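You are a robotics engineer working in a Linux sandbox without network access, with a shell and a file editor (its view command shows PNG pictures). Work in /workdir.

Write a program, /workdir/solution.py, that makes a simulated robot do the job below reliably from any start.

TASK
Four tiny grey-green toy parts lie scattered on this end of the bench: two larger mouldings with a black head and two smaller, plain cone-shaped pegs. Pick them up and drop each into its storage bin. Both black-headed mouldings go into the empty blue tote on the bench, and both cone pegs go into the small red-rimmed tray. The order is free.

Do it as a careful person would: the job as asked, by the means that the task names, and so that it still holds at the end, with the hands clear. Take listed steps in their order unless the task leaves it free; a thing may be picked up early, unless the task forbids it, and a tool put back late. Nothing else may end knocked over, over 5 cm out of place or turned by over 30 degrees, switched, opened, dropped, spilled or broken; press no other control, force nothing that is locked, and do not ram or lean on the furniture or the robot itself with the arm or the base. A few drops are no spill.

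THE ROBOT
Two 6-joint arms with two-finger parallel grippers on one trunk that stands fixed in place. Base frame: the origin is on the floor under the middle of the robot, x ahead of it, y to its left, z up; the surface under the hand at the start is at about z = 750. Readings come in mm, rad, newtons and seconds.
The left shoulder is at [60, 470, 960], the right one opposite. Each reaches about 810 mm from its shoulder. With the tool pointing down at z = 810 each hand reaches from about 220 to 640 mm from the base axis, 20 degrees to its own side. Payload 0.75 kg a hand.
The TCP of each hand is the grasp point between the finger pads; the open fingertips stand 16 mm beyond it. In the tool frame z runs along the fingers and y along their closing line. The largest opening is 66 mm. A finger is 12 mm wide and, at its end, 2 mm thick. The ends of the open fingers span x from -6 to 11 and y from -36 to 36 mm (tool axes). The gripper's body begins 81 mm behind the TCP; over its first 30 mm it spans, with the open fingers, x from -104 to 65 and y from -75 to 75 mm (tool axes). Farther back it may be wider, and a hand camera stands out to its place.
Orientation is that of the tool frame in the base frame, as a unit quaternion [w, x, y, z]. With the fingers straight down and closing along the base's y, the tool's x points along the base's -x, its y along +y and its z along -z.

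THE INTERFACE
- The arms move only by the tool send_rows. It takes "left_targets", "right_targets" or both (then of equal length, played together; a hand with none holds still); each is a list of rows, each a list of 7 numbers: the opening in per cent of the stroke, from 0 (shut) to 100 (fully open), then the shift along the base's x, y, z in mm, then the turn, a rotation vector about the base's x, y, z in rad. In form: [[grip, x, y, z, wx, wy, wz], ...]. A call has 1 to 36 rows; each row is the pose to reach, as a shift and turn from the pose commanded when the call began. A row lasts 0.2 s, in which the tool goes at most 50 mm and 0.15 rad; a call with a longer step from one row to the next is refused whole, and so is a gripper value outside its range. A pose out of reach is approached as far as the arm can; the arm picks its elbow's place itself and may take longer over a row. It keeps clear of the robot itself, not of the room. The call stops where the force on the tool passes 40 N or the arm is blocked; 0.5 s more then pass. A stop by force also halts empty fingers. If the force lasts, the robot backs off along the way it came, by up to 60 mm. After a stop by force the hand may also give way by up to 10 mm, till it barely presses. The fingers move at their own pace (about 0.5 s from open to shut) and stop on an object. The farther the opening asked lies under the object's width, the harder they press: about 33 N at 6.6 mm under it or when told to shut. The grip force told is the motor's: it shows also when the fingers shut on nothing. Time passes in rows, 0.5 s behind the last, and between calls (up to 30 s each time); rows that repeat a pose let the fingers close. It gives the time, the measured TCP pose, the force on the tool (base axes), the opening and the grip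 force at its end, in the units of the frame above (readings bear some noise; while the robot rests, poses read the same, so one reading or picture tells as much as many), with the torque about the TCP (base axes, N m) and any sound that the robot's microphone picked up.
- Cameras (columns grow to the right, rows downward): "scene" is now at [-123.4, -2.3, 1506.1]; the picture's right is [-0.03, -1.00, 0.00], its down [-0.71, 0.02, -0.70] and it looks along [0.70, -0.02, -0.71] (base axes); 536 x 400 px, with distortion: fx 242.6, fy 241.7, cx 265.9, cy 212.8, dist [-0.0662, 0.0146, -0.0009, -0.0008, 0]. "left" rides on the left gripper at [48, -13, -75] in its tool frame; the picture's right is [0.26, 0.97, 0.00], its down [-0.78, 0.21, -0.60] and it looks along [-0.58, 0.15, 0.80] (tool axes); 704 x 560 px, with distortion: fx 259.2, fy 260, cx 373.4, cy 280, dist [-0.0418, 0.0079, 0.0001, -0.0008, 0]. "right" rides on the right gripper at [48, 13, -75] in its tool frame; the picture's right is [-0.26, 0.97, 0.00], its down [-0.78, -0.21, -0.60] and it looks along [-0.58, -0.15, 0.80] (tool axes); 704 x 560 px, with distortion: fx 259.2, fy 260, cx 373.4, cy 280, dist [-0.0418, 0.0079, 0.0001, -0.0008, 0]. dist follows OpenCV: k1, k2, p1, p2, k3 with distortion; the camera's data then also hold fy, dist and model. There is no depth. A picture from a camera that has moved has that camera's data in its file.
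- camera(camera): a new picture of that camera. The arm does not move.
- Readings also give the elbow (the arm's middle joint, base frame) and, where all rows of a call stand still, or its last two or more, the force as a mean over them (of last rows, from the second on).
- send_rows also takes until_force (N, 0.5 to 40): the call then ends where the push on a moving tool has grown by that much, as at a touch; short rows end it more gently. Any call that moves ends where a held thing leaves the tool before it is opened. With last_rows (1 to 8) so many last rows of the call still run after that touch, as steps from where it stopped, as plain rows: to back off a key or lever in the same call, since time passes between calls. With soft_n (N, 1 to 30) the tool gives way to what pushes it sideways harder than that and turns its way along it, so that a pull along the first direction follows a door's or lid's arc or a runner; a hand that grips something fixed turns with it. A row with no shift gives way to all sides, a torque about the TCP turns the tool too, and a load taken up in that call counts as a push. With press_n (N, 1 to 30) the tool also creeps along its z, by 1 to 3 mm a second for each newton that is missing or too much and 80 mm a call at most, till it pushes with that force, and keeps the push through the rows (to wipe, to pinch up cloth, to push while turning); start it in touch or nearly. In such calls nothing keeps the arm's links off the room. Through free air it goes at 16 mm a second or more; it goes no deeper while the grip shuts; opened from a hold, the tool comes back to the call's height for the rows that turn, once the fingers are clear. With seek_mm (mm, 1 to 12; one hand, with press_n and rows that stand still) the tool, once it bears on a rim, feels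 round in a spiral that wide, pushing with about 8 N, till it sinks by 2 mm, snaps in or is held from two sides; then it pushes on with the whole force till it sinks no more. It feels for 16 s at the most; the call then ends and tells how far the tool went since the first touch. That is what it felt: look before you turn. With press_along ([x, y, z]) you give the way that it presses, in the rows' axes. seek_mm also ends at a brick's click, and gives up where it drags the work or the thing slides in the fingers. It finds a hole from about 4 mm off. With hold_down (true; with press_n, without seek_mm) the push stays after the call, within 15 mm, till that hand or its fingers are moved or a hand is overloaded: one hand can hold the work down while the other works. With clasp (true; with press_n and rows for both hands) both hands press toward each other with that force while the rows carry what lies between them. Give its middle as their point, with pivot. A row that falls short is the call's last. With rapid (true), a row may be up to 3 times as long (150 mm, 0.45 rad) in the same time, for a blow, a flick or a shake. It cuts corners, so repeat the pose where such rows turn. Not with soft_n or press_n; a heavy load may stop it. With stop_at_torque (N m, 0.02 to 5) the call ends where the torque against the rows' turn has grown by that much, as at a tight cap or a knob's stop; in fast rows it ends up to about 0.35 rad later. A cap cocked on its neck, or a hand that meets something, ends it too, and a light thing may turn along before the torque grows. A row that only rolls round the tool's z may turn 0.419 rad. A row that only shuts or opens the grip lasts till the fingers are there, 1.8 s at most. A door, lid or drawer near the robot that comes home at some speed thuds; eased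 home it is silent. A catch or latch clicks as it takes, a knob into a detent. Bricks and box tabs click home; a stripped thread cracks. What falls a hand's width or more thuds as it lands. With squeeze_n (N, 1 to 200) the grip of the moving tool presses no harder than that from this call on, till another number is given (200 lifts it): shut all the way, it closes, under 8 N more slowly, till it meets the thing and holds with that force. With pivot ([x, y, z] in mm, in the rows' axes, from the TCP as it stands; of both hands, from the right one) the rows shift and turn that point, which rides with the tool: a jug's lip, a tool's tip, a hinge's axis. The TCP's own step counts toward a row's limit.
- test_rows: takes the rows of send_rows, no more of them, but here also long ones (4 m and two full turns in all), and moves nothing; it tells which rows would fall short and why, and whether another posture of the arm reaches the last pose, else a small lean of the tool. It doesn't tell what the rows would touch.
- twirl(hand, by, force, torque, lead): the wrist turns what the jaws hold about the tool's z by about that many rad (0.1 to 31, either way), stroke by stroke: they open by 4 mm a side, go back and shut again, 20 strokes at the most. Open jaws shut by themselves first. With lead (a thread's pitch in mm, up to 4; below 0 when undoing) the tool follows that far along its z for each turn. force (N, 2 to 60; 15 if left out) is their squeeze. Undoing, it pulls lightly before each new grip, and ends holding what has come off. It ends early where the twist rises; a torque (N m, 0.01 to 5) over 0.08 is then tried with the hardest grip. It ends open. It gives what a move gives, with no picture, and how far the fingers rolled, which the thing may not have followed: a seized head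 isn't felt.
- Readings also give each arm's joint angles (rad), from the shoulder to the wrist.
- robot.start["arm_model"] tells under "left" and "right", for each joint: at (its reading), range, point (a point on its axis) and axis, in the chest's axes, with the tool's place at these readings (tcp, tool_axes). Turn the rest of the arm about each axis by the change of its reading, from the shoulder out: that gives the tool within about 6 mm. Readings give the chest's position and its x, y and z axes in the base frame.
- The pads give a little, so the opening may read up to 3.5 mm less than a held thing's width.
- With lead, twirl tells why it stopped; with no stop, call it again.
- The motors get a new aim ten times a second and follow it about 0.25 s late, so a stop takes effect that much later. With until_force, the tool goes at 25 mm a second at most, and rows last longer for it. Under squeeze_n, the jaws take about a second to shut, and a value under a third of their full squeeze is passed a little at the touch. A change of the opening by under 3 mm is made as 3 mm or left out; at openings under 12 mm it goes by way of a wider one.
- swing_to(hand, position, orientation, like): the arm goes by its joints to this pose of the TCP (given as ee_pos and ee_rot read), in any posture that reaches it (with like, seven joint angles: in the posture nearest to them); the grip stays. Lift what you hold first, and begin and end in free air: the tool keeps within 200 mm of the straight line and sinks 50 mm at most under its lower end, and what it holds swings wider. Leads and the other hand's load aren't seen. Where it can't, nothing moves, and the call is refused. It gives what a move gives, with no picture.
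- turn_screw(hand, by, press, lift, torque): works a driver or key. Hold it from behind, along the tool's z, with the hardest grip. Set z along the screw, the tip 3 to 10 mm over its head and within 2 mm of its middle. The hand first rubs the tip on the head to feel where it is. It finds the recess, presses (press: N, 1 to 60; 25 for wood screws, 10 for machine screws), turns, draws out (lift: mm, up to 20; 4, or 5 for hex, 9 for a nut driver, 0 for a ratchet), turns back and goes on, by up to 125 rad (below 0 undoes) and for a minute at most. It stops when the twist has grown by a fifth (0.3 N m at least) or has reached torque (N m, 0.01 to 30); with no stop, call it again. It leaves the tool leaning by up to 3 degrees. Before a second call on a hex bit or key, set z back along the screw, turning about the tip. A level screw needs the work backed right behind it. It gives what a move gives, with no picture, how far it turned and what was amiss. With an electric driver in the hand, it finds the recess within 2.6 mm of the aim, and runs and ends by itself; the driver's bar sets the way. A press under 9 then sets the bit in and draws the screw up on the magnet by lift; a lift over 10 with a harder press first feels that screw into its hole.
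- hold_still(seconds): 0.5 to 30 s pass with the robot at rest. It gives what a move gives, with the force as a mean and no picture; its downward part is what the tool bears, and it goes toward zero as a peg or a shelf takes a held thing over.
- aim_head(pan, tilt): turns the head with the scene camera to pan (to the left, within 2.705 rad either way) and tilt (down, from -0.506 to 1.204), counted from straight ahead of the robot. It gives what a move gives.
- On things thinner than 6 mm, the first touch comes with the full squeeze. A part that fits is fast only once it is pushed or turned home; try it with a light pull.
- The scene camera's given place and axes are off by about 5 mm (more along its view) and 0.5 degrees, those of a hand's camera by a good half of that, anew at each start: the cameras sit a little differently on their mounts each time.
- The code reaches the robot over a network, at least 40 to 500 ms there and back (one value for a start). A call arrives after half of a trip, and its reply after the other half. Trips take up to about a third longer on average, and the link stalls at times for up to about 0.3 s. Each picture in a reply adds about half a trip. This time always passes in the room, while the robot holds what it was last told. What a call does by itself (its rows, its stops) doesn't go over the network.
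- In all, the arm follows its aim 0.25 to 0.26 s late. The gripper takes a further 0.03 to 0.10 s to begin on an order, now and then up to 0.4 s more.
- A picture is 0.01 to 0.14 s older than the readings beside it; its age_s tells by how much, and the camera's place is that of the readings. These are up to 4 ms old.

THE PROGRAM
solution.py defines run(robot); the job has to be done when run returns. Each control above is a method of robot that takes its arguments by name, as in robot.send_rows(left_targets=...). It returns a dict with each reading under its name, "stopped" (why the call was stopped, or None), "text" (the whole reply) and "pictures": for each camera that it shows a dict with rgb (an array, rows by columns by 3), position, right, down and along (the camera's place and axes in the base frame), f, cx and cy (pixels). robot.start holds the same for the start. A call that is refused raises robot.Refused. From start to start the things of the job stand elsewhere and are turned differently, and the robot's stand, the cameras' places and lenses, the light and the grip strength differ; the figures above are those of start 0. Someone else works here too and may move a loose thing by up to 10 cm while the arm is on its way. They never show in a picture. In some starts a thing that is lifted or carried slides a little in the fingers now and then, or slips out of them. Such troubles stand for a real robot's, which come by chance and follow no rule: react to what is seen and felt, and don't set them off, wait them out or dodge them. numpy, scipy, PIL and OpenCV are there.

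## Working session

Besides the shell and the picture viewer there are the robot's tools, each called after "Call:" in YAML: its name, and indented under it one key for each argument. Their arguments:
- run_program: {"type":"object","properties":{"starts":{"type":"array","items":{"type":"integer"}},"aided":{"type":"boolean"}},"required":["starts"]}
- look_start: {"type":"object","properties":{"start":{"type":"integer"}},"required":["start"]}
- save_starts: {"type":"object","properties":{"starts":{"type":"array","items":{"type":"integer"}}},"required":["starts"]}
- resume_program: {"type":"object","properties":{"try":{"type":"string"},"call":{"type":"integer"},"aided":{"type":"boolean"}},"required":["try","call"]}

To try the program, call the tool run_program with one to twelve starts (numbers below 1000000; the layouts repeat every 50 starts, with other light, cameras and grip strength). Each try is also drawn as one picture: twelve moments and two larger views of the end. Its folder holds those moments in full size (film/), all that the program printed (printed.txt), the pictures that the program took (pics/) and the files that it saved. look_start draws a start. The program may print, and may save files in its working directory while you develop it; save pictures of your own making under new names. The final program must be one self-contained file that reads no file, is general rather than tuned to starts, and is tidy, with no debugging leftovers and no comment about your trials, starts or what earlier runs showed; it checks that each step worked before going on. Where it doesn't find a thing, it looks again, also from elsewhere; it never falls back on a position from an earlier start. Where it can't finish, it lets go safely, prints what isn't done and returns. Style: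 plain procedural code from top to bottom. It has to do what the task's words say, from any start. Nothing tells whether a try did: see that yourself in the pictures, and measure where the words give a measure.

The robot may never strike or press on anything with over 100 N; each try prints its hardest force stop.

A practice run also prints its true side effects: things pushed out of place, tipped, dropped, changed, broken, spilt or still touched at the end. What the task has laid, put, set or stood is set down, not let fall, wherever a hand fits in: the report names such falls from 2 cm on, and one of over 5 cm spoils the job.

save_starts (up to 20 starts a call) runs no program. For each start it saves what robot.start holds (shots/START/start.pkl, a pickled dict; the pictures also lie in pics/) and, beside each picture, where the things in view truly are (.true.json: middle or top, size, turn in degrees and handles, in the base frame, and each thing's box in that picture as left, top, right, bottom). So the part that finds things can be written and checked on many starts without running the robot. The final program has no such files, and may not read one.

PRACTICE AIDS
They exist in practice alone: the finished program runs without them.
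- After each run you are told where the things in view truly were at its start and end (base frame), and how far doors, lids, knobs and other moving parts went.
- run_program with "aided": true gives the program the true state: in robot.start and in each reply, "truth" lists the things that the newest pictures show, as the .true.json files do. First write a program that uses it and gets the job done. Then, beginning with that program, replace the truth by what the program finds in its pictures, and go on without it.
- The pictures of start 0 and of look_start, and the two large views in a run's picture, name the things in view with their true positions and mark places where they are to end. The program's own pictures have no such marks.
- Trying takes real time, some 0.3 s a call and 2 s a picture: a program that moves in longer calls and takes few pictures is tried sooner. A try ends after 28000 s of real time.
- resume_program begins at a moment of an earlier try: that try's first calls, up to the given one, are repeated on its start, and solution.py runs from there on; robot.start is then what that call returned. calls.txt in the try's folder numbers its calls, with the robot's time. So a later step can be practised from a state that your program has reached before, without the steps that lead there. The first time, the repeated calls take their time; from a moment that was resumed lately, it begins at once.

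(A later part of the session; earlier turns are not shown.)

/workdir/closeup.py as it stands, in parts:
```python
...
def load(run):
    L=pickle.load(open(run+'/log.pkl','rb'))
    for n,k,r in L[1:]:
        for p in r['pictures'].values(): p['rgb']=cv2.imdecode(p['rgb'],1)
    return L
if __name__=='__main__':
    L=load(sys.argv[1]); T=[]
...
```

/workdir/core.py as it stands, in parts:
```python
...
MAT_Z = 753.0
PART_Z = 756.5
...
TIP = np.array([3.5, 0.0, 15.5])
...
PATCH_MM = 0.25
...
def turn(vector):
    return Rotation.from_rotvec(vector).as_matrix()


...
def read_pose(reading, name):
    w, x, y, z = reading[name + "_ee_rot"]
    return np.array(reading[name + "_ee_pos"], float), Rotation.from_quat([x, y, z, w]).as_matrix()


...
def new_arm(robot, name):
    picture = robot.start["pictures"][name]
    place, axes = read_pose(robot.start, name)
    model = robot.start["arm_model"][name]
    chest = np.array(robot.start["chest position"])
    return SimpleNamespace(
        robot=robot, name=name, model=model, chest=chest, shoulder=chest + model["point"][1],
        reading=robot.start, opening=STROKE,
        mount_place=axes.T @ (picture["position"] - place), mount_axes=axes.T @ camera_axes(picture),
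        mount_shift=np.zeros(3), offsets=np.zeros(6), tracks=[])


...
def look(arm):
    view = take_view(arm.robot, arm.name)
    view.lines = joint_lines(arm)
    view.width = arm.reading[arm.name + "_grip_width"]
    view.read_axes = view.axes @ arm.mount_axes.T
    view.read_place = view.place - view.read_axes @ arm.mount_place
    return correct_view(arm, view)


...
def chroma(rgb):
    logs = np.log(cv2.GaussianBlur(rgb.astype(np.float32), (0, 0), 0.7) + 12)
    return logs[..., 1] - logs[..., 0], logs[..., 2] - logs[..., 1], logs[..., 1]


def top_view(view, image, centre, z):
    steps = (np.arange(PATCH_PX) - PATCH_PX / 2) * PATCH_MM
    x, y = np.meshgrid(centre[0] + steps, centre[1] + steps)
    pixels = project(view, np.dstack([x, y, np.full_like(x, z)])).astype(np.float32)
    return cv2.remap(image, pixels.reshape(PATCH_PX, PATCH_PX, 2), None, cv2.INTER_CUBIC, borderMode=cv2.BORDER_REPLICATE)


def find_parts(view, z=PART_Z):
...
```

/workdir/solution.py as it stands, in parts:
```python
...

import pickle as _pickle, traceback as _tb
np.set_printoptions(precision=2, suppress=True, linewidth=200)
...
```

```bash
cd /workdir && cat > an6.py <<'E'
import sys,pickle,numpy as np
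from core import *
np.set_printoptions(precision=1, suppress=True, linewidth=220)
L=pickle.load(open(sys.argv[1]+'/log.pkl','rb'))
a,b=int(sys.argv[2]),int(sys.argv[3]); nm=sys.argv[4] if len(sys.argv)>4 else 'left'
prev=None
for i,(n,k,r) in enumerate(L):
    if n=='camera' or nm+'_ee_pos' not in r: continue
    p,R=read_pose(r,nm); tip=p+R@TIP; q=np.degrees(r[nm+'_joint angles'])
    if prev is not None and a<=i<=b and nm+'_targets' in k:
        row=np.array(k[nm+'_targets'][-1])
        print(i,'cmd',row[1:4],np.degrees(row[4:]),'got',p-prev[0],np.degrees(Rotation.from_matrix(R@prev[1].T).as_rotvec()),'tip',tip,'dq',np.round(q-prev[2],2)[[0,1,3,4,5,6]]*10,'F',np.array(r[nm+'_contact_force']))
    prev=(p,R,q)
E
python3 an6.py runs/007_start10 8 150
```

```text
8 cmd [ -7.1 -70.  -31.7] [ -4.4   0.1 -50.7] got [ -7.1 -66.9 -22.6] [ -6.2   0.1 -50.1] tip [319.5 173.8 834.8] dq [  61.3   79.1  -69.3   48.7  -29.2 -471.5] F [-8.2  9.   2.9]
10 cmd [ -3.2  10.8 -53.3] [ 1.9 -0.3 -0.6] got [ -1.3   6.5 -49.8] [ 1.2 -0.6 -0.9] tip [318.4 180.6 785. ] dq [  0.   54.4  30.9  -8.  -80.2  -8.6] F [ 1.6 -2.   6.7]
12 cmd [  2.9   5.  -20.6] [1.2 0.1 0.9] got [  2.    5.1 -19.4] [1.1 0.  0.3] tip [320.4 186.  765.7] dq [ -3.4  26.9   2.3  -8.6 -21.8   5.2] F [ 2.  -3.   6.7]
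14 cmd [ 3.2 -0.5 -7.1] [ 0.2 -0.   0.7] got [ -0.4   2.9 -10.4] [0.9 0.6 0.5] tip [319.8 189.1 755.3] dq [-1.7 16.  -1.1 -1.1 -5.2  2.9] F [-8.2  8.   6.6]
15 cmd [0. 0. 0.] [0. 0. 0.] got [ 0.3 -0.2  0. ] [-0.2 -0.   0. ] tip [320.1 188.9 755.3] dq [ 0.   0.6 -1.1  0.   0.   0. ] F [-7.9  6.8  5.8]
16 cmd [ 0.  0. -2.] [0. 0. 0.] got [ 0.6 -0.1 -0.3] [ 0.1 -0.1  0.2] tip [320.7 188.8 755. ] dq [-1.1  0.  -0.6  0.  -1.1  0. ] F [-10.9   9.4   9.6]
17 cmd [ 0.  0. -2.] [0. 0. 0.] got [0.3 0.  0. ] [-0.2 -0.  -0.1] tip [321.  188.8 755. ] dq [0.  0.  0.  1.1 0.  0.6] F [-8.   7.6 14.8]
18 cmd [0.  0.  3.7] [0. 0. 0.] got [0. 0. 0.] [0.2 0.  0.1] tip [321.  188.8 755. ] dq [0.  0.  0.  0.  1.1 0. ] F [-8.5  7.6  9.3]
19 cmd [0. 0. 2.] [0. 0. 0.] got [ 0.5 -0.5  0.4] [-0.1  0.1  0.2] tip [321.4 188.3 755.4] dq [-1.1  1.1 -2.3  0.   1.1  0. ] F [-8.8  7.8  4. ]
21 cmd [0. 0. 0.] [0. 0. 0.] got [ 1.  -0.2  0.3] [-0.1 -0.2  0. ] tip [322.5 188.1 755.7] dq [ 0.   0.  -1.1 -2.3  0.   3.4] F [-8.1  7.3  4.3]
23 cmd [ 0.  0. 48.] [0. 0. 0.] got [-3.4  3.3 32.8] [ 1.4  1.5 -0.1] tip [318.7 191.8 788.7] dq [  0.  -40.7 -10.9  -2.9  72.2   2.9] F [ -0.2   0.5 -10.7]
24 cmd [-28.8  11.3   6.6] [-1.9 -1.9 -0.2] got [-24.7   9.9  11.4] [-1.8 -2.4  0.3] tip [294.6 201.2 799.9] dq [ 19.5 -64.2  80.2  -2.3 -48.1  21.8] F [ 10.7 -10.   -5.9]
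25 cmd [ 18.9 -23.3 -16.9] [-0.1  0.5 -0.4] got [ 18.2 -23.1  -6.8] [-1.4 -0.8 -0.4] tip [313.1 177.7 793. ] dq [  0.6  41.8 -55.    4.   -2.3  -5.7] F [-8.7  8.8  3.1]
27 cmd [ -2.1  -2.5 -27.4] [ 1.2  1.4 -0.1] got [ -2.4  -2.1 -26.8] [ 1.2  1.4 -0.1] tip [310.3 175.9 766.3] dq [  4.   45.8 -10.9   6.3 -14.9  -2.9] F [-7.   9.1  6.1]
28 cmd [ 1.2  0.5 -9.6] [ 0.3 -0.2  0.1] got [ 1.4 -1.  -9.2] [ 0.6  0.2 -0.1] tip [311.6 175.1 757.1] dq [ 0.  17.2 -8.  -2.9 -5.2  1.7] F [-7.5  8.8  5.6]
29 cmd [0. 0. 0.] [0. 0. 0.] got [ 0.8 -0.8  0.1] [-0.2 -0.3  0. ] tip [312.5 174.2 757.2] dq [ 1.1  1.1  0.  -1.1 -1.7  1.1] F [-2.8  4.5  5.2]
30 cmd [ 4.1  1.4 86.4] [-0.1 -0.2  0.3] got [-0.1  3.7 70.6] [ 1.3  1.2 -0. ] tip [312.1 178.3 827.9] dq [ -4.  -85.9 -28.1  -6.9 130.1   6.9] F [ -0.4  -0.2 -11.3]
32 cmd [-12.1 -12.3  -3.1] [ 4.1 -0.3 87.6] got [ -7.7 -12.6   5.2] [ 5.6 -3.6 87.6] tip [302.1 162.1 833.1] dq [ 33.2  -2.3 -10.3 -29.2   5.7 927. ] F [-3.6  7.1 -3.9]
34 cmd [ -0.8   8.1 -51.9] [-3.   1.2  0. ] got [  1.    3.7 -42.2] [-4.2  0.6  0.2] tip [303.  164.7 791. ] dq [ -21.2   34.4   46.4   44.1 -106.   -51. ] F [ 0.6 -2.6  6.1]
36 cmd [  1.6   5.2 -26.3] [1.3 0.6 0.1] got [ -0.1   5.6 -28.1] [ 1.4  0.8 -0.2] tip [302.7 170.7 762.9] dq [ -2.9  39.5   2.9  -2.9 -25.8  -2.9] F [-2.2  1.3  6.4]
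38 cmd [ 4.7  0.2 -4.2] [ 0.  -0.5  0.5] got [ 2.4  2.5 -5.2] [ 0.4 -0.2  0.1] tip [305.1 173.3 757.7] dq [-3.4  8.   0.  -7.4 -6.9  2.9] F [-8.3  7.4  5.7]
39 cmd [0. 0. 0.] [0. 0. 0.] got [ 0.4 -0.2  0. ] [ 0.  -0.1  0. ] tip [305.5 173.1 757.7] dq [ 0.   0.  -1.1  0.   0.   0. ] F [-6.5  6.8  5.6]
40 cmd [ 0.  0. -2.] [0. 0. 0.] got [ 0.3 -0.3 -1.3] [-0.1 -0.   0.1] tip [305.8 172.7 756.4] dq [ 0.   2.3  0.   0.  -3.4  0. ] F [-6.4  6.   5.4]
41 cmd [ 0.  0. -2.] [0. 0. 0.] got [ 0.1  0.4 -1. ] [ 0.1  0.  -0. ] tip [305.9 173.2 755.4] dq [ 0.   1.1 -1.1  0.   0.   0. ] F [-8.   8.8 10.4]
42 cmd [ 0.  0. -2.] [0. 0. 0.] got [ 0.1 -0.1  0. ] [0. 0. 0.] tip [306.  173.1 755.4] dq [0.  0.6 0.  0.  0.  0. ] F [-8.1  8.2 13.8]
43 cmd [0.  0.  3.7] [0. 0. 0.] got [-0.1  0.   0. ] [0. 0. 0.] tip [305.9 173.1 755.4] dq [0.  0.  0.  1.1 0.  0. ] F [-7.7  7.7  7.6]
44 cmd [0. 0. 8.] [0. 0. 0.] got [-1.1  1.4  0.2] [0.4 0.5 0.1] tip [304.7 174.6 755.6] dq [ 0.   0.  -0.6 -1.1  7.4  1.1] F [-1.6  0.6 -3.7]
46 cmd [0. 0. 0.] [0. 0. 0.] got [0.2 0.  0.2] [ 0.  -0.   0.1] tip [304.9 174.6 755.8] dq [ 0.  -0.6  0.6  0.   0.   1.7] F [ 2.8 -5.1 -2.8]
48 cmd [ 0.  0. 48.] [0. 0. 0.] got [-1.7  1.6 40.4] [ 0.5  0.5 -0. ] tip [303.1 176.3 796.3] dq [ -0.6 -53.3  -8.6  -2.9  69.9   5.2] F [-0.2 -0.1 -9.1]
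49 cmd [-14.8  28.2  -2. ] [-1.5 -1.  -0.2] got [-14.1  25.1   2.5] [-1.4 -1.2 -0.1] tip [289.3 201.1 798.7] dq [-10.3 -52.1  81.9   2.3 -49.3 -14.9] F [  9.2 -10.7  -5.5]
50 cmd [ 24.7 -23.  -15.7] [-0.1  0.2  0. ] got [ 26.2 -23.4  -5.2] [-1.2 -1.1  0. ] tip [315.8 177.3 793.4] dq [ -4.   47.  -67.    0.    3.4  -4. ] F [-9.4  8.7  3. ]
52 cmd [ 3.   0.8 50.1] [ 1.   1.4 -0.1] got [ 1.3  4.  34.5] [ 2.4  3.3 -0.1] tip [316.2 182.  828.1] dq [ -8.6 -23.5 -45.3   2.9 110.   -6.3] F [ -0.4  -0.9 -10.7]
54 cmd [-30.5  64.9  -3.7] [ 3.3 -1.  67.5] got [-27.4  60.4   4.1] [ 4.8 -3.2 67. ] tip [292.1 239.7 831.9] dq [ -23.5 -106.   156.4  -30.9  -64.2  665.2] F [ 10.3 -10.1  -3.6]
56 cmd [ 11.3  13.8 -51.5] [-2.4  0.6  0.8] got [ 12.9  11.9 -40.5] [-3.6 -1.2  1. ] tip [305.4 250.6 791.6] dq [ -41.8   45.8   39.    32.1 -116.3  -57.9] F [ 0.7 -2.   6.6]
58 cmd [  2.6   1.  -27.2] [1.2 1.7 0.2] got [ -1.6   4.8 -29.4] [1.6 2.1 0.5] tip [303.3 255.8 762.1] dq [ -5.7  53.9  -5.2   4.  -20.6  -5.2] F [-8.4  5.9  4.8]
60 cmd [ 6.6 -3.  -3.6] [-0.  -0.6 -0.1] got [ 6.5 -2.9 -3.9] [-0.1 -0.2  0. ] tip [309.8 252.9 758.2] dq [ -2.3  14.3 -13.2  -3.4  -2.9   0. ] F [-6.5  5.1  5.4]
61 cmd [0. 0. 0.] [0. 0. 0.] got [ 0.3 -0.2  0. ] [ 0.1 -0.1 -0. ] tip [310.1 252.7 758.2] dq [ 0.   0.  -1.1  0.  -1.1  0. ] F [-4.9  4.5  4.9]
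62 cmd [ 0.  0. -2.] [0. 0. 0.] got [ 0.3 -0.5 -1.4] [0. 0. 0.] tip [310.4 252.2 756.8] dq [ 0.   2.9  0.   1.1 -2.9  0. ] F [-6.1  5.9  7.1]
63 cmd [ 0.  0. -2.] [0. 0. 0.] got [ 0.7  0.1 -2. ] [0. 0. 0.] tip [311.1 252.3 754.8] dq [-1.1  4.  -0.6  0.  -3.4 -1.7] F [-6.9  4.5  8.4]
64 cmd [ 0.  0. -2.] [0. 0. 0.] got [0.2 0.  0. ] [-0.2 -0.1  0. ] tip [311.4 252.3 754.8] dq [ 0.   0.   0.   0.   0.  -1.1] F [-6.6  4.4 11.8]
65 cmd [0.  0.  2.6] [0. 0. 0.] got [-0.1  0.   0. ] [ 0.2  0.1 -0. ] tip [311.2 252.3 754.8] dq [0. 0. 0. 0. 0. 0.] F [-7.4  5.2  5.2]
66 cmd [0. 0. 5.] [0. 0. 0.] got [-1.1  0.9  0.4] [ 0.3  0.4 -0. ] tip [310.  253.3 755.2] dq [ 0.   0.  -1.1  0.   7.4  0. ] F [-5.8  2.7 -3.1]
68 cmd [0. 0. 0.] [0. 0. 0.] got [0.3 0.8 0.4] [ 0.2  0.1 -0.2] tip [310.3 254.2 755.6] dq [ 0.   0.  -1.1 -4.   2.9  1.7] F [-2.2  3.1 -0.1]
70 cmd [ 0.  0. 48.] [0. 0. 0.] got [-1.5  1.  40.9] [ 0.6  0.6 -0. ] tip [308.7 255.3 796.5] dq [  0.  -64.2 -10.9  -5.2  81.9   8. ] F [  1.1   0.2 -10.9]
71 cmd [-33.4  20.5  -1.7] [-1.4 -1.2 -0.2] got [-29.8  19.5   2.5] [-1.6 -1.4  0.1] tip [279.3 274.4 799. ] dq [  5.2 -61.9  94.    7.4 -52.1  -1.7] F [10.9 -6.8 -5.8]
72 cmd [ 21.4 -22.8 -15.9] [ 0.3  0.3 -0.1] got [ 21.1 -21.9  -8.8] [-0.6 -0.7 -0.1] tip [300.5 252.3 790.3] dq [  6.9  49.8 -56.1   0.   -5.2   5.7] F [-8.5  7.3  4.7]
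74 cmd [ -2.5  -3.4 -24.5] [ 0.9  1.1 -0. ] got [ -3.1  -4.4 -24. ] [1.1 1.3 0.2] tip [297.1 248.2 766.2] dq [  9.2  47.   -8.6   2.9 -21.8   6.3] F [-7.2  6.9  6.3]
75 cmd [ 1.   2.1 -9.6] [ 0.1 -0.3 -0.1] got [ 2.4 -0.8 -8.7] [-0.1 -0.6 -0.2] tip [299.7 247.4 757.5] dq [  0.   14.9   0.   -2.9 -20.1   0. ] F [-1.1  3.5  5.9]
76 cmd [0. 0. 0.] [0. 0. 0.] got [ 0.2 -0.9  0. ] [-0.2  0.   0. ] tip [299.9 246.5 757.5] dq [ 0.   1.1  0.   2.9 -1.7 -2.3] F [-0.9  0.2  6.2]
77 cmd [ 3.7  1.3 86. ] [0.4 0.3 0.2] got [-0.9  5.4 74.2] [ 1.8  1.8 -0.1] tip [298.5 252.3 831.7] dq [  -5.2 -106.   -36.1  -14.9  166.7   13.2] F [ 2.  -3.8 -8.7]
79 cmd [ -5.5 -14.   -7.3] [ -6.9  -1.7 -93.2] got [ -0.9 -15.6   3.1] [ -9.7  -1.2 -92.8] tip [294.9 240.3 835. ] dq [   4.     2.9  -10.3   37.8   -5.2 -952.3] F [-8.2  7.5  0.3]
81 cmd [ -1.5   6.5 -52.8] [ 1.4 -1.8 -0.3] got [  0.2   3.5 -49.7] [ 0.9 -1.8 -0.3] tip [295.5 244.  785.2] dq [   6.3   63.    30.9  -13.8 -102.6    6.3] F [ 2.2 -1.2  6.4]
83 cmd [  2.4   5.7 -20.5] [ 0.8 -0.3  0.5] got [  2.    4.2 -21.5] [ 1.  -0.5 -0.1] tip [297.7 248.5 763.7] dq [ -2.3  34.4   5.2 -13.2 -37.2   4. ] F [ 0.8 -1.9  6.5]
85 cmd [ 2.2  1.9 -5. ] [0.  0.  0.8] got [ 1.9  3.2 -4.9] [ 0.1 -0.1  0.9] tip [299.6 251.7 758.7] dq [ -4.6   8.    2.9  -2.3 -10.9   5.2] F [-1.1 -0.9  6.4]
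86 cmd [0. 0. 0.] [0. 0. 0.] got [-0.1  0.3 -0.3] [ 0.  -0.   0.1] tip [299.5 252.  758.4] dq [ 0.   0.   0.   0.  -1.1  0. ] F [-0.3  0.1  5.8]
87 cmd [ 0.  0. -2.] [0. 0. 0.] got [-0.3  0.3 -1.7] [ 0.1  0.1 -0. ] tip [299.2 252.3 756.8] dq [ 0.   1.7  0.   0.  -1.1  0. ] F [0.3 0.2 6.5]
88 cmd [ 0.  0. -2.] [0. 0. 0.] got [ 0.2  0.1 -1.9] [0. 0. 0.] tip [299.4 252.4 754.9] dq [-1.1  4.   1.1  0.  -4.   0. ] F [ 0.8 -0.6  7.2]
89 cmd [ 0.  0. -2.] [0. 0. 0.] got [ 0.   0.  -0.2] [0. 0. 0.] tip [299.4 252.4 754.7] dq [0. 0. 0. 0. 0. 0.] F [ 1.1 -1.4 12. ]
90 cmd [0.  0.  2.2] [0. 0. 0.] got [ 0.   0.1 -0.1] [0. 0. 0.] tip [299.4 252.5 754.6] dq [0.  0.  0.  1.1 0.  0. ] F [ 0.2 -0.2 10.3]
91 cmd [0. 0. 8.] [0. 0. 0.] got [-3.   2.3  0.3] [0.5 0.7 0.1] tip [296.2 254.9 754.9] dq [0.  0.  0.  0.  9.2 0.6] F [ 6.6 -6.6 -8. ]
93 cmd [0. 0. 0.] [0. 0. 0.] got [-0.6  1.   0.2] [ 0.3  0.3 -0. ] tip [295.5 256.  755.1] dq [ 0.  -1.1  1.1 -1.7  2.9  1.1] F [ 4.9 -3.6 -0.8]
95 cmd [ 0.  0. 48.] [0. 0. 0.] got [-1.8  1.5 42.4] [ 0.5  0.4 -0. ] tip [293.6 257.6 797.6] dq [  0.  -67.6 -10.3  -6.3  85.4   8. ] F [ 0.8  0.1 -9.4]
96 cmd [-19.6  20.1  -3.1] [-1.7 -1.3 -0.5] got [-17.3  16.8   1.8] [-1.9 -1.2 -0.6] tip [276.6 274.  799.3] dq [ -6.9 -46.4  69.3  12.  -45.3 -24.1] F [ 9.1 -9.7 -5.5]
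97 cmd [ 22.5 -22.2 -16.2] [ 0.2 -0.   0.2] got [ 24.  -20.7 -10.8] [-0.7 -0.8  0.1] tip [300.8 253.1 788.4] dq [  0.6  54.4 -57.3   1.1  -8.    1.1] F [-8.9  7.5  6.2]
99 cmd [ -3.8  -4.3 -22.5] [0.8 0.8 0. ] got [ -3.6  -4.1 -22.1] [ 0.8  0.7 -0.1] tip [297.  249.2 766.4] dq [ 11.5  40.7  -4.   -1.1 -25.2   9.7] F [-7.5  7.5  5.8]
100 cmd [ 0.2  1.1 -9.6] [0.3 0.  0.3] got [ 1.1 -0.5 -8.2] [ 0.3 -0.3  0.7] tip [298.2 248.7 758.1] dq [  0.6  14.9  -0.6  -4.  -15.5   9.2] F [-3.3  5.   6. ]
101 cmd [0. 0. 0.] [0. 0. 0.] got [-0.1  0.3 -0.7] [ 0.1 -0.  -0. ] tip [298.1 249.1 757.4] dq [ 1.1  1.1  0.  -1.7  0.   2.9] F [-6.1  5.4  5. ]
102 cmd [ 3.9  1.3 86.2] [-0.   0.2 -0.3] got [-1.5  2.  74.2] [ 0.9  1.5 -0.2] tip [296.2 251.3 831.8] dq [  -2.9 -107.1  -33.2   -5.2  157.     5.2] F [ -0.3  -1.  -10.4]
104 cmd [ -3.6 -10.6  -7.4] [ 4.   0.3 88.1] got [  1.8 -11.    4.5] [ 4.6 -2.2 87.7] tip [300.8 236.1 836. ] dq [ 21.8   0.  -13.2 -21.2   0.  913.9] F [-7.1  9.2  1. ]
106 cmd [  2.3   5.7 -55.1] [-2.   1.3  0.4] got [  3.4   2.2 -53.3] [-2.1  1.2  0.5] tip [303.9 237.8 782.9] dq [ -20.1   75.1   25.2   35.  -104.3  -43. ] F [ 1.  -3.2  6.2]
108 cmd [  2.2   4.7 -18.2] [ 0.4 -0.1  0.3] got [  3.1   6.6 -19. ] [ 0.6 -0.   0.3] tip [307.1 244.5 763.8] dq [ -8.6  29.2   6.3  -2.9 -30.9  -5.2] F [ 0.6 -0.2  6.3]
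110 cmd [ 0.8 -1.5 -5.1] [-0.  -0.3  0.2] got [-0.3  0.4 -4.5] [ 0.2  0.1 -0. ] tip [306.7 245.  759.3] dq [ 0.   6.9  0.6  0.  -8.   0. ] F [-2.6  2.5  6.5]
111 cmd [0. 0. 0.] [0. 0. 0.] got [ 0.1 -0.1 -0.1] [-0.1 -0.1  0. ] tip [306.8 244.8 759.2] dq [0.  1.1 0.  0.  0.  0. ] F [-2.4  4.3  5.6]
112 cmd [ 0.  0. -2.] [0. 0. 0.] got [-0.3 -0.6 -2.3] [ 0.1  0.1 -0. ] tip [306.5 244.3 756.9] dq [ 0.   4.  -0.6  0.  -2.9  0. ] F [-3.8  3.4  6. ]
113 cmd [ 0.  0. -2.] [0. 0. 0.] got [ 0.2  0.1 -1.2] [-0.1 -0.1  0. ] tip [306.7 244.3 755.7] dq [ 0.   1.7  0.   0.  -2.3  0. ] F [-3.3  3.8  7.2]
114 cmd [ 0.  0. -2.] [0. 0. 0.] got [ 0.8 -0.1 -1. ] [-0.1 -0.2  0.1] tip [307.6 244.2 754.7] dq [ 0.   1.1  0.   0.  -4.   0. ] F [-1.4  2.5 11. ]
115 cmd [ 0.  0. -2.] [0. 0. 0.] got [ 0.2 -0.1  0. ] [0. 0. 0.] tip [307.8 244.1 754.7] dq [0. 0. 0. 0. 0. 0.] F [-0.7  3.4 16. ]
116 cmd [0.  0.  3.9] [0. 0. 0.] got [0.  0.1 0. ] [0. 0. 0.] tip [307.8 244.2 754.7] dq [ 0.   0.   0.  -1.1  0.   0. ] F [2.3 1.7 9.6]
117 cmd [0. 0. 5.] [0. 0. 0.] got [-1.7  0.5  0.1] [ 0.3  0.4 -0.1] tip [306.  244.8 754.8] dq [0.6 0.  0.  0.  4.  0. ] F [ 0.8  0.4 -2.4]
119 cmd [0. 0. 0.] [0. 0. 0.] got [-0.5  0.   0. ] [-0.1  0.1  0.1] tip [305.5 244.8 754.8] dq [1.1 0.  0.6 1.1 0.  3.4] F [ 5.4 -4.1 -1.2]
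121 cmd [ 0.  0. 48.] [0. 0. 0.] got [-3.6  2.5 39.9] [0.7 1.  0.1] tip [301.6 247.5 794.7] dq [  0.  -63.   -6.9  -5.7  83.1   8. ] F [ -0.6   0.5 -10.7]
122 cmd [-27.9  29.5  -0.1] [-1.1 -1.4 -0.3] got [-25.7  25.    4. ] [-1.3 -1.6 -0.5] tip [276.3 272.1 798.7] dq [ -4.  -64.7  92.2   1.7 -48.1 -13.2] F [10.5 -8.7 -6.5]
123 cmd [ 23.2 -19.9 -15.8] [0.2 0.2 0.4] got [ 21.5 -18.3  -7.4] [-0.4 -0.8  0.3] tip [298.1 253.7 791.3] dq [  1.1  45.8 -52.1  -1.7  -4.    5.7] F [-9.1  6.5  5.3]
125 cmd [ -0.7  -4.2 -25.7] [0.5 1.1 0.1] got [  0.1  -3.8 -25.8] [0.3 1.2 0.5] tip [297.9 250.  765.6] dq [  1.7  49.8  -8.    9.7 -30.9  -2.9] F [-7.7  7.3  5.6]
126 cmd [ 0.   0.3 -8.8] [ 0.4 -0.2 -0.2] got [ 2.6 -0.7 -7.5] [ 0.2 -0.5 -0.3] tip [300.6 249.4 758. ] dq [  1.1  14.3  -2.3  -5.2 -13.8   2.3] F [-1.7  3.7  5.6]
127 cmd [0. 0. 0.] [0. 0. 0.] got [-0.2 -0.3 -0.1] [ 0.1 -0.2  0.2] tip [300.5 249.1 757.9] dq [ 2.3  0.   0.  -4.  -1.1  5.7] F [-2.2  3.1  6.1]
128 cmd [ 3.9  1.3 85.6] [ 0.1  0.4 -0. ] got [ 0.4  3.5 73.4] [ 1.2  2.  -0. ] tip [300.3 252.9 831.3] dq [  -7.4 -103.1  -37.8   -5.7  163.9    2.9] F [ -0.2  -0.6 -10.9]
130 cmd [-4.4 -6.3 -7.2] [ -5.1  -1.8 -59.5] got [-1.6 -8.7 -0.6] [ -6.9  -1.2 -59.3] tip [296.4 246.  830.9] dq [  -0.6   -1.1    4.    30.9  -17.8 -615.9] F [ 4.5 -3.5 -1.5]
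132 cmd [  4.1   6.8 -49.1] [ 1.1 -1.2 -0.2] got [  5.3   3.2 -41.9] [ 0.1 -2.  -0.5] tip [302.2 249.3 788.9] dq [ -2.3  56.1  24.1  -9.7 -94.   -5.7] F [ 1.  -1.9  7.3]
134 cmd [  2.    4.8 -24.3] [1.3 0.6 0.8] got [  1.3   5.9 -25.2] [1.2 0.5 0.3] tip [303.3 255.5 763.7] dq [ -5.2  43.    2.9  -7.4 -33.8   0. ] F [ 1.  -2.4  6. ]
136 cmd [ 3.1 -0.1 -5. ] [ 0.3 -0.2  0.7] got [ 0.6  3.2 -6.5] [0.7 0.3 1.2] tip [303.9 258.8 757.2] dq [-2.9 10.9  0.  -4.6 -6.3 13.8] F [-6.   4.3  5.6]
137 cmd [0. 0. 0.] [0. 0. 0.] got [ 0.3 -0.1  0. ] [0. 0. 0.] tip [304.2 258.7 757.2] dq [ 0.   0.  -1.1  0.   0.   0. ] F [-5.7  3.5  7.2]
138 cmd [ 0.  0. -2.] [0. 0. 0.] got [-0.1  0.5 -1.8] [-0.   0.1 -0. ] tip [304.1 259.2 755.4] dq [-1.1  4.   0.   0.  -1.7  0. ] F [-5.8  5.3  5.8]
139 cmd [ 0.  0. -2.] [0. 0. 0.] got [ 0.5 -0.5 -0.5] [ 0.  -0.1 -0.1] tip [304.6 258.7 754.9] dq [ 0.   1.1 -0.6  0.6 -2.3 -2.9] F [-6.7  3.4 10.2]
140 cmd [ 0.  0. -2.] [0. 0. 0.] got [-0.1 -0.3 -0.1] [-0.1 -0.   0. ] tip [304.5 258.4 754.8] dq [0. 0. 0. 0. 0. 0.] F [-5.8  3.7 14.8]
141 cmd [0.  0.  3.6] [0. 0. 0.] got [ 0.   0.  -0.1] [0. 0. 0.] tip [304.5 258.4 754.7] dq [ 0.   0.   0.   0.   0.  -1.1] F [-5.7  3.5  6.3]
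142 cmd [0. 0. 8.] [0. 0. 0.] got [-1.1  2.   0.2] [ 0.4  0.6 -0. ] tip [303.2 260.5 755. ] dq [-0.6  0.   0.   0.   8.   1.1] F [ 1.5 -1.5 -6.1]
144 cmd [0. 0. 0.] [0. 0. 0.] got [0.4 1.  0.3] [ 0.3 -0.2 -0.1] tip [303.7 261.5 755.2] dq [ 0.  -1.1  0.  -4.6  1.1  1.7] F [ 1.8 -0.3 -0.4]
146 cmd [ 0.  0. 48.] [0. 0. 0.] got [-1.8  0.8 42.3] [0.4 0.7 0.1] tip [301.7 262.4 797.6] dq [  0.  -65.9 -10.3  -3.4  83.7   7.4] F [ -0.6   0.9 -10.5]
147 cmd [-26.7  14.1  -2.7] [-1.5 -1.5 -0.7] got [-23.9  11.6   3.2] [-1.3 -1.8 -0.4] tip [278.2 273.7 800.7] dq [ 10.9 -52.1  72.2   2.3 -43.    2.9] F [11.  -8.1 -5.4]
148 cmd [ 21.1 -22.1 -17.6] [-0.2  0.3 -0.2] got [ 21.3 -20.4 -11.3] [-1.1 -0.6 -0.3] tip [299.7 253.1 789.4] dq [  1.1  53.3 -52.1   8.  -12.   -8. ] F [-8.6  7.4  5.5]
150 cmd [ -2.5  -4.1 -23.5] [0.9 0.9 0.1] got [ -1.9  -4.5 -23.1] [ 0.6  0.8 -0.1] tip [297.6 248.7 766.3] dq [  8.6  43.5  -5.7   1.1 -27.5   5.2] F [-6.9  6.8  5.6]
```

```bash
cd /workdir && cat > replay.py <<'E'
import pickle,sys,cv2,numpy as np,os
class End(BaseException): pass
class Replay:
    Refused=type('Refused',(Exception,),{})
    def __init__(s,run):
        s.L=pickle.load(open(run+'/log.pkl','rb')); s.start=s.L[0][2]; s.i=0; s.log=[s.L[0]]
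    def __getattr__(s,n):
        def g(**k):
            s.i+=1
            if s.i>=len(s.L) or s.L[s.i][0]!=n: raise End((s.i,n))
            r=dict(s.L[s.i][2]); r['pictures']={c:{**p,'rgb':cv2.imdecode(p['rgb'],1)} for c,p in r['pictures'].items()}
            s.log.append(s.L[s.i]); return r
        return g
def collect(run):
    src=open(run+'/solution.py').read().split('import pickle as _pickle')[0]
    G={'print':lambda *a:None}; exec(src,G); R=Replay(run); V=[]; look=G['look']
    def lk(arm):
        v=look(arm); V.append((arm,v,R.i,R.log[-1][2].get('truth'))); return v
    G['look']=lk
    try: G['run'](R)
    except End as e: print('end',e)
    except Exception as e: print('exc',repr(e))
    out=[]
    for arm,v,i,t in V:
        G['correct_view'](arm,v); v.call=i; v.truth=t; v.name=arm.name; v.run=run
        v.png=cv2.imencode('.png',v.rgb)[1]; v.rgb=None; out.append(v)
    pickle.dump(out,open(run+'/views.pkl','wb')); print(run,len(out))
def views(*runs):
    for run in runs:
        for v in pickle.load(open(run+'/views.pkl','rb')):
            v.rgb=cv2.imdecode(v.png,1); yield v; v.rgb=None
if __name__=='__main__':
    for r in sys.argv[1:]: collect(r)
E
python3 replay.py runs/005_* runs/006_* runs/007_*
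cat > an7.py <<'E'
import glob
from replay import views
from core import *
acc={'b':[], 'c':[]}
for v in views(*sorted(glob.glob('runs/00[567]_*'))):
    h=(v.tool_place+v.tool_axes@TIP)[2]-MAT_Z
    if not 15<h<50 or v.width<20: continue
    for p in find_parts(v):
        T=[t for t in v.truth if t['name'][:4] in('blac','cone')]
        if not T: continue
        t=min(T,key=lambda t:np.linalg.norm(t['centre'][:2]-p.xy))
        if np.linalg.norm(t['centre'][:2]-p.xy)>16 or np.linalg.norm(p.xy-(v.tool_place[:2]))>15 or t['tilt'] not in (0,82): continue
        im=top_view(v,v.rgb,p.xy,PART_Z)
        M=cv2.getRotationMatrix2D((80,80),t['yaw']+(90 if t['name'][0]=='c' else 0),1)
        acc[t['name'][0]].append(cv2.warpAffine(im,M,(160,160))[30:130,30:130,::-1])
rows=[]
for k,a in acc.items():
    print(k,len(a)); m=np.mean([x/x.mean()*100 for x in a],0).clip(0,255).astype(np.uint8)
    sel=[a[i] for i in np.linspace(0,len(a)-1,15).astype(int)]
    ims=[cv2.resize((x/x.mean()*100).clip(0,255).astype(np.uint8),(200,200),interpolation=cv2.INTER_CUBIC) for x in [m]+sel]
    rows+= [np.hstack(ims[:8]),np.hstack(ims[8:])]
    big=cv2.resize(m,(800,800),interpolation=cv2.INTER_CUBIC)
    for g in range(-12,13,2):
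        cv2.line(big,(404+g*32,0),(404+g*32,800),(0,255,255) if g==0 else (90,90,160),1); cv2.line(big,(0,404+g*32),(800,404+g*32),(0,255,255) if g==0 else (90,90,160),1)
    acc[k]=big
cv2.imwrite('v.png',np.vstack(rows)); cv2.imwrite('v2.png',np.hstack(list(acc.values())))
E
python3 an7.py
```

```text
exc KeyError('text')
runs/005_start15 16
exc KeyError('text')
runs/005_start3 16
runs/006_start10 72
runs/006_start3 95
runs/006_start4 73
runs/007_start10 71
runs/007_start21 87
runs/007_start4 73
b 16
c 59
```

View /workdir/v.png

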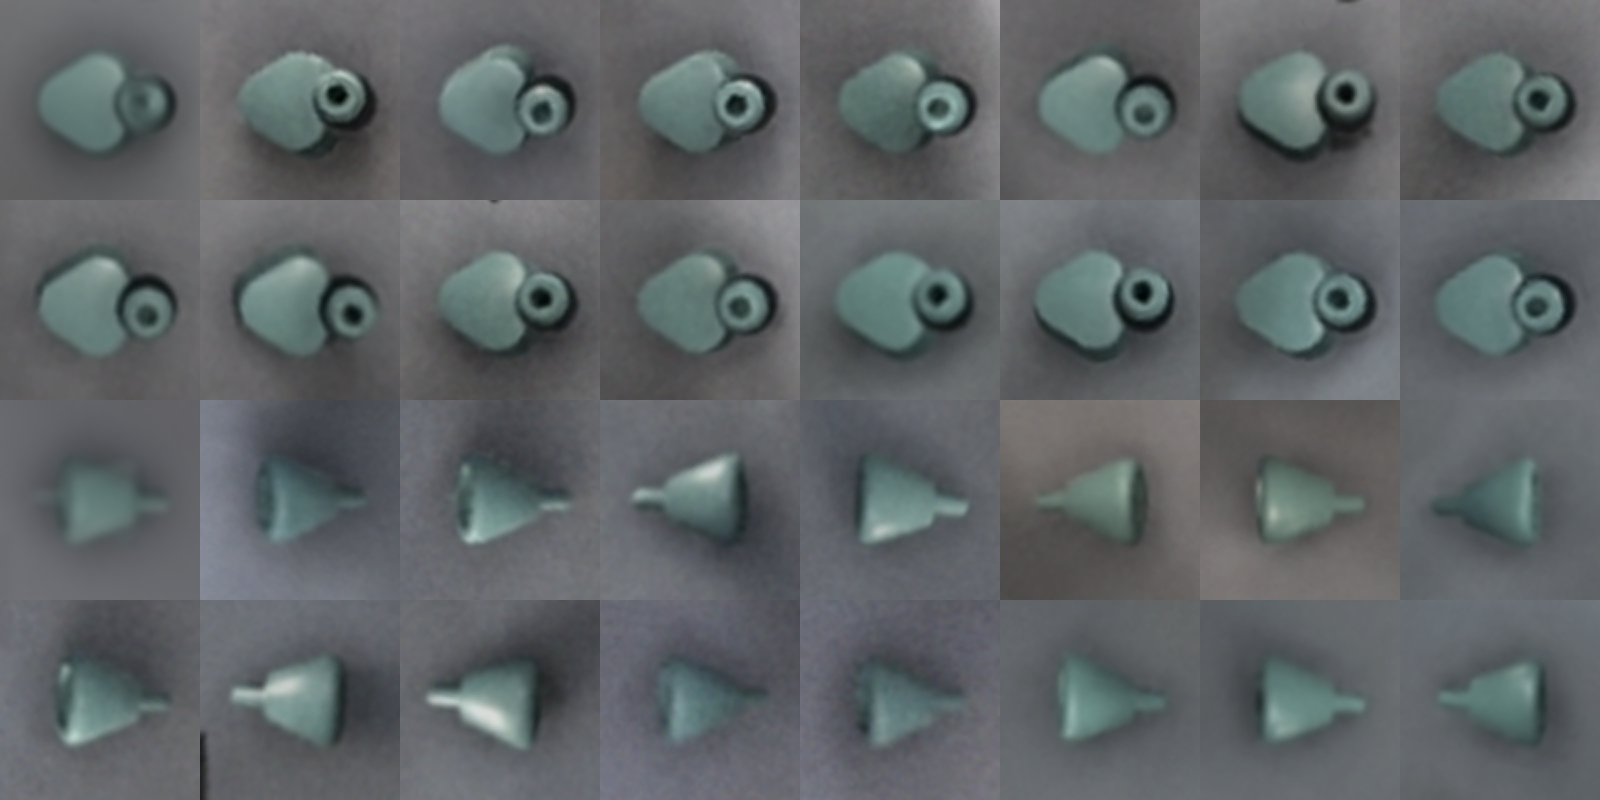

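View /workdir/v2.png

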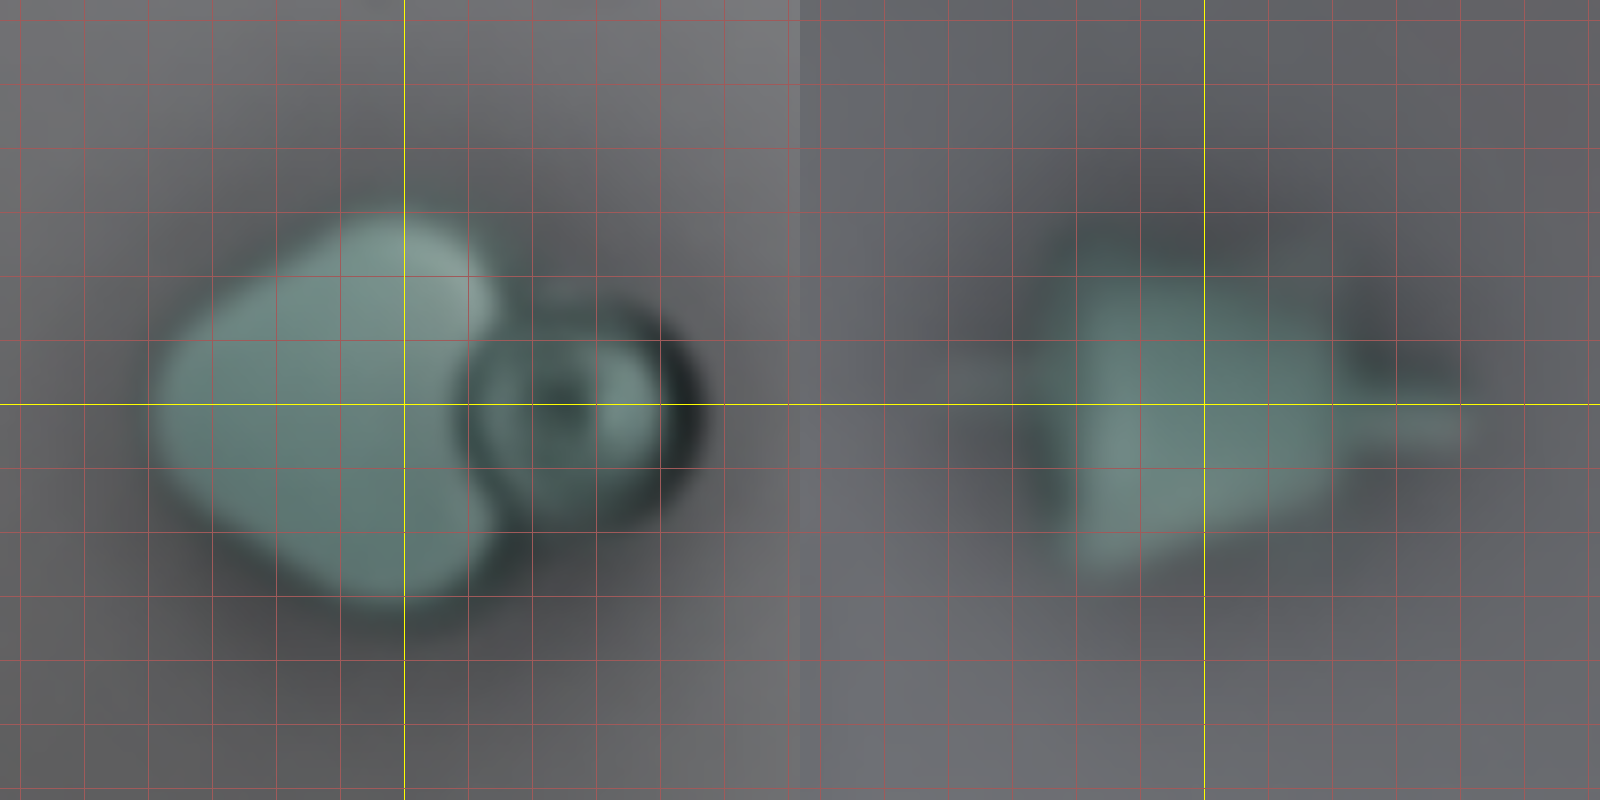

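```bash
cd /workdir && cat > shape0.py <<'E'
from core import *
# Convex pieces of each kind of part as it lies, each the hull of discs (x, y, height, radius).
SHAPES = {
    "moulding": [[(-4.8, 0, 4, 3.6), (-1.1, 2.9, 4, 3.3), (-1.1, -2.9, 4, 3.3), (-1.1, 2.9, 1, 3), (-1.1, -2.9, 1, 3)], [(4.8, 0, 6.5, 2.8)]],
    "peg": [[(-5.3, 4.5, 3, 0.9), (-5.3, -4.5, 3, 0.9), (-5, 0, 5.5, 0.9), (-5.8, 0, 0.5, 0.9), (1.5, 1.6, 2, 0.9), (1.5, -1.6, 2, 0.9)], [(1.5, 0, 2, 0.9), (5.6, 0, 1.2, 0.9)]],
}
RING = np.c_[np.cos(np.arange(12) * np.pi / 6), np.sin(np.arange(12) * np.pi / 6)]
def silhouette(kind, heading, slope):
    image = np.zeros((97, 97), np.uint8)
    axes = turn([0, 0, np.radians(heading)])[:2, :2]
    for piece in SHAPES[kind]:
        points = np.vstack([axes @ [x, y] + slope * (h - 3.5) + r * RING for x, y, h, r in piece])
        cv2.fillConvexPoly(image, cv2.convexHull(np.int32(8 * (points / PATCH_MM + 48))), 255, cv2.LINE_AA, 3)
    return image
def teal_map(view):
    cyan, blue, light = chroma(view.rgb)
    grey = (light > np.log(80)) & (light < np.log(240)) & (abs(cyan) < 0.25) & (abs(blue) < 0.3)
    grey[int(view.lens[1, 2]):] = False
    cyan, blue = cyan - np.median(cyan[grey]), blue - np.median(blue[grey])
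    return np.float32(np.clip(cyan - 1.5 * np.maximum(blue, 0), 0, None) * (light > np.log(34))), light
def match(view, teal, xy):
    patch = top_view(view, teal, xy, PART_Z)[20:141, 20:141]
    way = np.r_[xy, PART_Z] - view.place
    slope = way[:2] / -way[2]
    blur = np.linalg.norm(way) / view.lens[0, 0] / PATCH_MM
    out = {}
    for kind in SHAPES:
        fits = []
        for heading in range(0, 360, 5):
            t = cv2.GaussianBlur(np.float32(silhouette(kind, heading, slope)), (0, 0), blur)
            _, score, _, at = cv2.minMaxLoc(cv2.matchTemplate(patch, t, cv2.TM_CCOEFF_NORMED))
            fits.append((score, heading, xy + (np.array(at) - 12) * PATCH_MM))
        best = max(fits, key=lambda f: f[0])
        other = max(f[0] for f in fits if abs((f[1] - best[1] + 180) % 360 - 180) > 60)
        out[kind] = (*best, best[0] - other)
    return out
if __name__ == '__main__':
  import glob,pickle,time
  from replay import views
  R=[];t0=time.time()
  for v in views(*sorted(glob.glob('runs/00[567]_*'))):
    if v.width<20: continue
    teal,light=teal_map(v)
    for p in find_parts(v):
        T=[t for t in v.truth if t['name'][:4] in('blac','cone')]
        t=min(T,key=lambda t:np.linalg.norm(t['centre'][:2]-p.xy)) if T else None
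        if t is not None and np.linalg.norm(t['centre'][:2]-p.xy)>22: t=None
        way=np.r_[p.xy,PART_Z]-v.place
        m=match(v,teal,p.xy)
        L=top_view(v,np.exp(light)-12,p.xy,PART_Z); r=np.hypot(*np.indices(L.shape)-80)*PATCH_MM
        R.append(dict(run=v.run,call=v.call,t=t,xy=p.xy,d=np.linalg.norm(way),el=np.degrees(np.arcsin(-way[2]/np.linalg.norm(way))),m=m,area=p.area,con=p.contrast,dark=np.percentile(L[r<10],2)/np.median(L[(r>11)&(r<15)]),im=top_view(v,v.rgb,p.xy,PART_Z)))
  pickle.dump(R,open('R.pkl','wb')); print(len(R),time.time()-t0)
E
python3 shape0.py && cat > an8.py <<'E'
import pickle,numpy as np,cv2
np.set_printoptions(precision=2, suppress=True, linewidth=220)
R=pickle.load(open('R.pkl','rb')); bad=[]
pc=lambda a:np.percentile(a,[0,2,10,50,90,98,100])
for kind,nm in(('moulding','blac'),('peg','cone')):
  o='peg' if kind=='moulding' else 'moulding'
  for lo,hi in((0,115),(115,150),(150,200),(200,280),(280,900)):
    S=[r for r in R if r['t'] and r['t']['name'][:4]==nm and lo<r['d']<=hi and r['t']['tilt'] in(0,82)]
    if not S: continue
    e=[((r['m'][kind][1]-r['t']['yaw']+180)%360-180) if kind=='moulding' else ((r['m'][kind][1]-r['t']['yaw'])%180-90) for r in S]
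    print(kind,lo,hi,len(S),'\n  score',pc([r['m'][kind][0] for r in S]),'\n  margin',pc([r['m'][kind][0]-r['m'][o][0] for r in S]),'\n  yaw',pc(e),'\n  dark',pc([r['dark'] for r in S]))
    bad+=[r for r,x in zip(S,e) if (abs(x)>20 and hi<=200) or r['m'][kind][0]<r['m'][o][0]]
F=[r for r in R if not r['t']]
print('false',len(F),pc([max(r['m']['peg'][0],r['m']['moulding'][0]) for r in F]))
F.sort(key=lambda r:-max(r['m']['peg'][0],r['m']['moulding'][0]))
T=[]
for r in bad[:30]+F[:20]:
    im=r['im'][...,::-1].copy(); 
    for j,s in enumerate([r['run'][5:]+' %d'%r['call'],'d%d el%d %s'%(r['d'],r['el'],r['t']['name'][:4] if r['t'] else '-'),'m%.2f p%.2f'%(r['m']['moulding'][0],r['m']['peg'][0])]): cv2.putText(im,s,(2,12+j*12),0,0.4,(0,255,255))
    T.append(im)
while len(T)%10: T.append(T[0]*0)
cv2.imwrite('v.png',np.vstack([np.hstack(T[i:i+10]) for i in range(0,len(T),10)])); print(len(bad))
E
python3 an8.py
```

```text
790 117.84864115715027
moulding 0 115 16 
  score [0.91 0.91 0.93 0.95 0.97 0.97 0.97] 
  margin [0.14 0.15 0.15 0.16 0.18 0.19 0.19] 
  yaw [-2.  -1.7 -1.   1.   3.   5.1  6. ] 
  dark [0.19 0.21 0.28 0.41 0.47 0.54 0.56]
moulding 115 150 22 
  score [0.91 0.91 0.92 0.95 0.97 0.98 0.98] 
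  margin [0.13 0.14 0.15 0.16 0.17 0.18 0.19] 
  yaw [-4.   -3.58 -2.    0.    1.9   4.16  5.  ] 
  dark [0.27 0.28 0.3  0.44 0.5  0.55 0.55]
moulding 150 200 64 
  score [0.59 0.62 0.79 0.94 0.97 0.98 0.98] 
  margin [-0.13 -0.13  0.02  0.14  0.17  0.18  0.18] 
  yaw [-156.   -152.36  -12.     -1.      4.     26.72   90.  ] 
  dark [0.1  0.19 0.29 0.51 0.56 0.63 0.66]
moulding 200 280 48 
  score [0.48 0.6  0.79 0.92 0.95 0.96 0.96] 
  margin [-0.1  -0.09  0.04  0.1   0.15  0.16  0.16] 
  yaw [-170.   -167.18 -123.      0.     52.    170.48  178.  ] 
  dark [0.13 0.15 0.21 0.37 0.6  0.72 0.79]
moulding 280 900 98 
  score [0.65 0.66 0.85 0.9  0.96 0.97 0.98] 
  margin [-0.13 -0.09 -0.01  0.08  0.11  0.13  0.14] 
  yaw [-155.   -150.3   -49.5     3.5    99.9   153.78  175.  ] 
  dark [0.07 0.16 0.2  0.33 0.5  0.74 0.77]
peg 0 115 106 
  score [0.69 0.89 0.91 0.97 0.98 0.99 0.99] 
  margin [-0.04  0.05  0.07  0.14  0.16  0.17  0.17] 
  yaw [-62.   -4.   -3.    0.    3.    4.9   7. ] 
  dark [0.35 0.37 0.44 0.58 0.71 0.76 0.85]
peg 115 150 112 
  score [0.68 0.9  0.93 0.98 0.99 0.99 0.99] 
  margin [-0.04  0.04  0.08  0.12  0.14  0.15  0.17] 
  yaw [-64.  -3.  -2.   0.   2.   4.  70.] 
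  dark [0.27 0.28 0.31 0.53 0.72 0.76 0.8 ]
peg 150 200 204 
  score [0.64 0.68 0.92 0.98 0.99 0.99 0.99] 
  margin [-0.1  -0.04  0.06  0.1   0.13  0.15  0.17] 
  yaw [-5.  -3.  -2.   0.   5.  54.4 65. ] 
  dark [0.19 0.28 0.41 0.62 0.77 0.81 0.83]
peg 200 280 56 
  score [0.76 0.83 0.94 0.98 0.99 0.99 0.99] 
  margin [0.04 0.05 0.06 0.09 0.1  0.12 0.15] 
  yaw [-25.  -13.6  -2.    0.    5.    9.6  50. ] 
  dark [0.19 0.25 0.4  0.6  0.74 0.8  0.81]
peg 280 900 29 
  score [0.89 0.91 0.96 0.98 0.99 0.99 1.  ] 
  margin [0.04 0.04 0.04 0.06 0.08 0.09 0.09] 
  yaw [-9.   -9.   -5.    0.   35.   59.24 71.  ] 
  dark [0.17 0.18 0.37 0.69 0.84 0.87 0.88]
false 16 [0.66 0.66 0.67 0.75 0.92 0.93 0.93]
37
```

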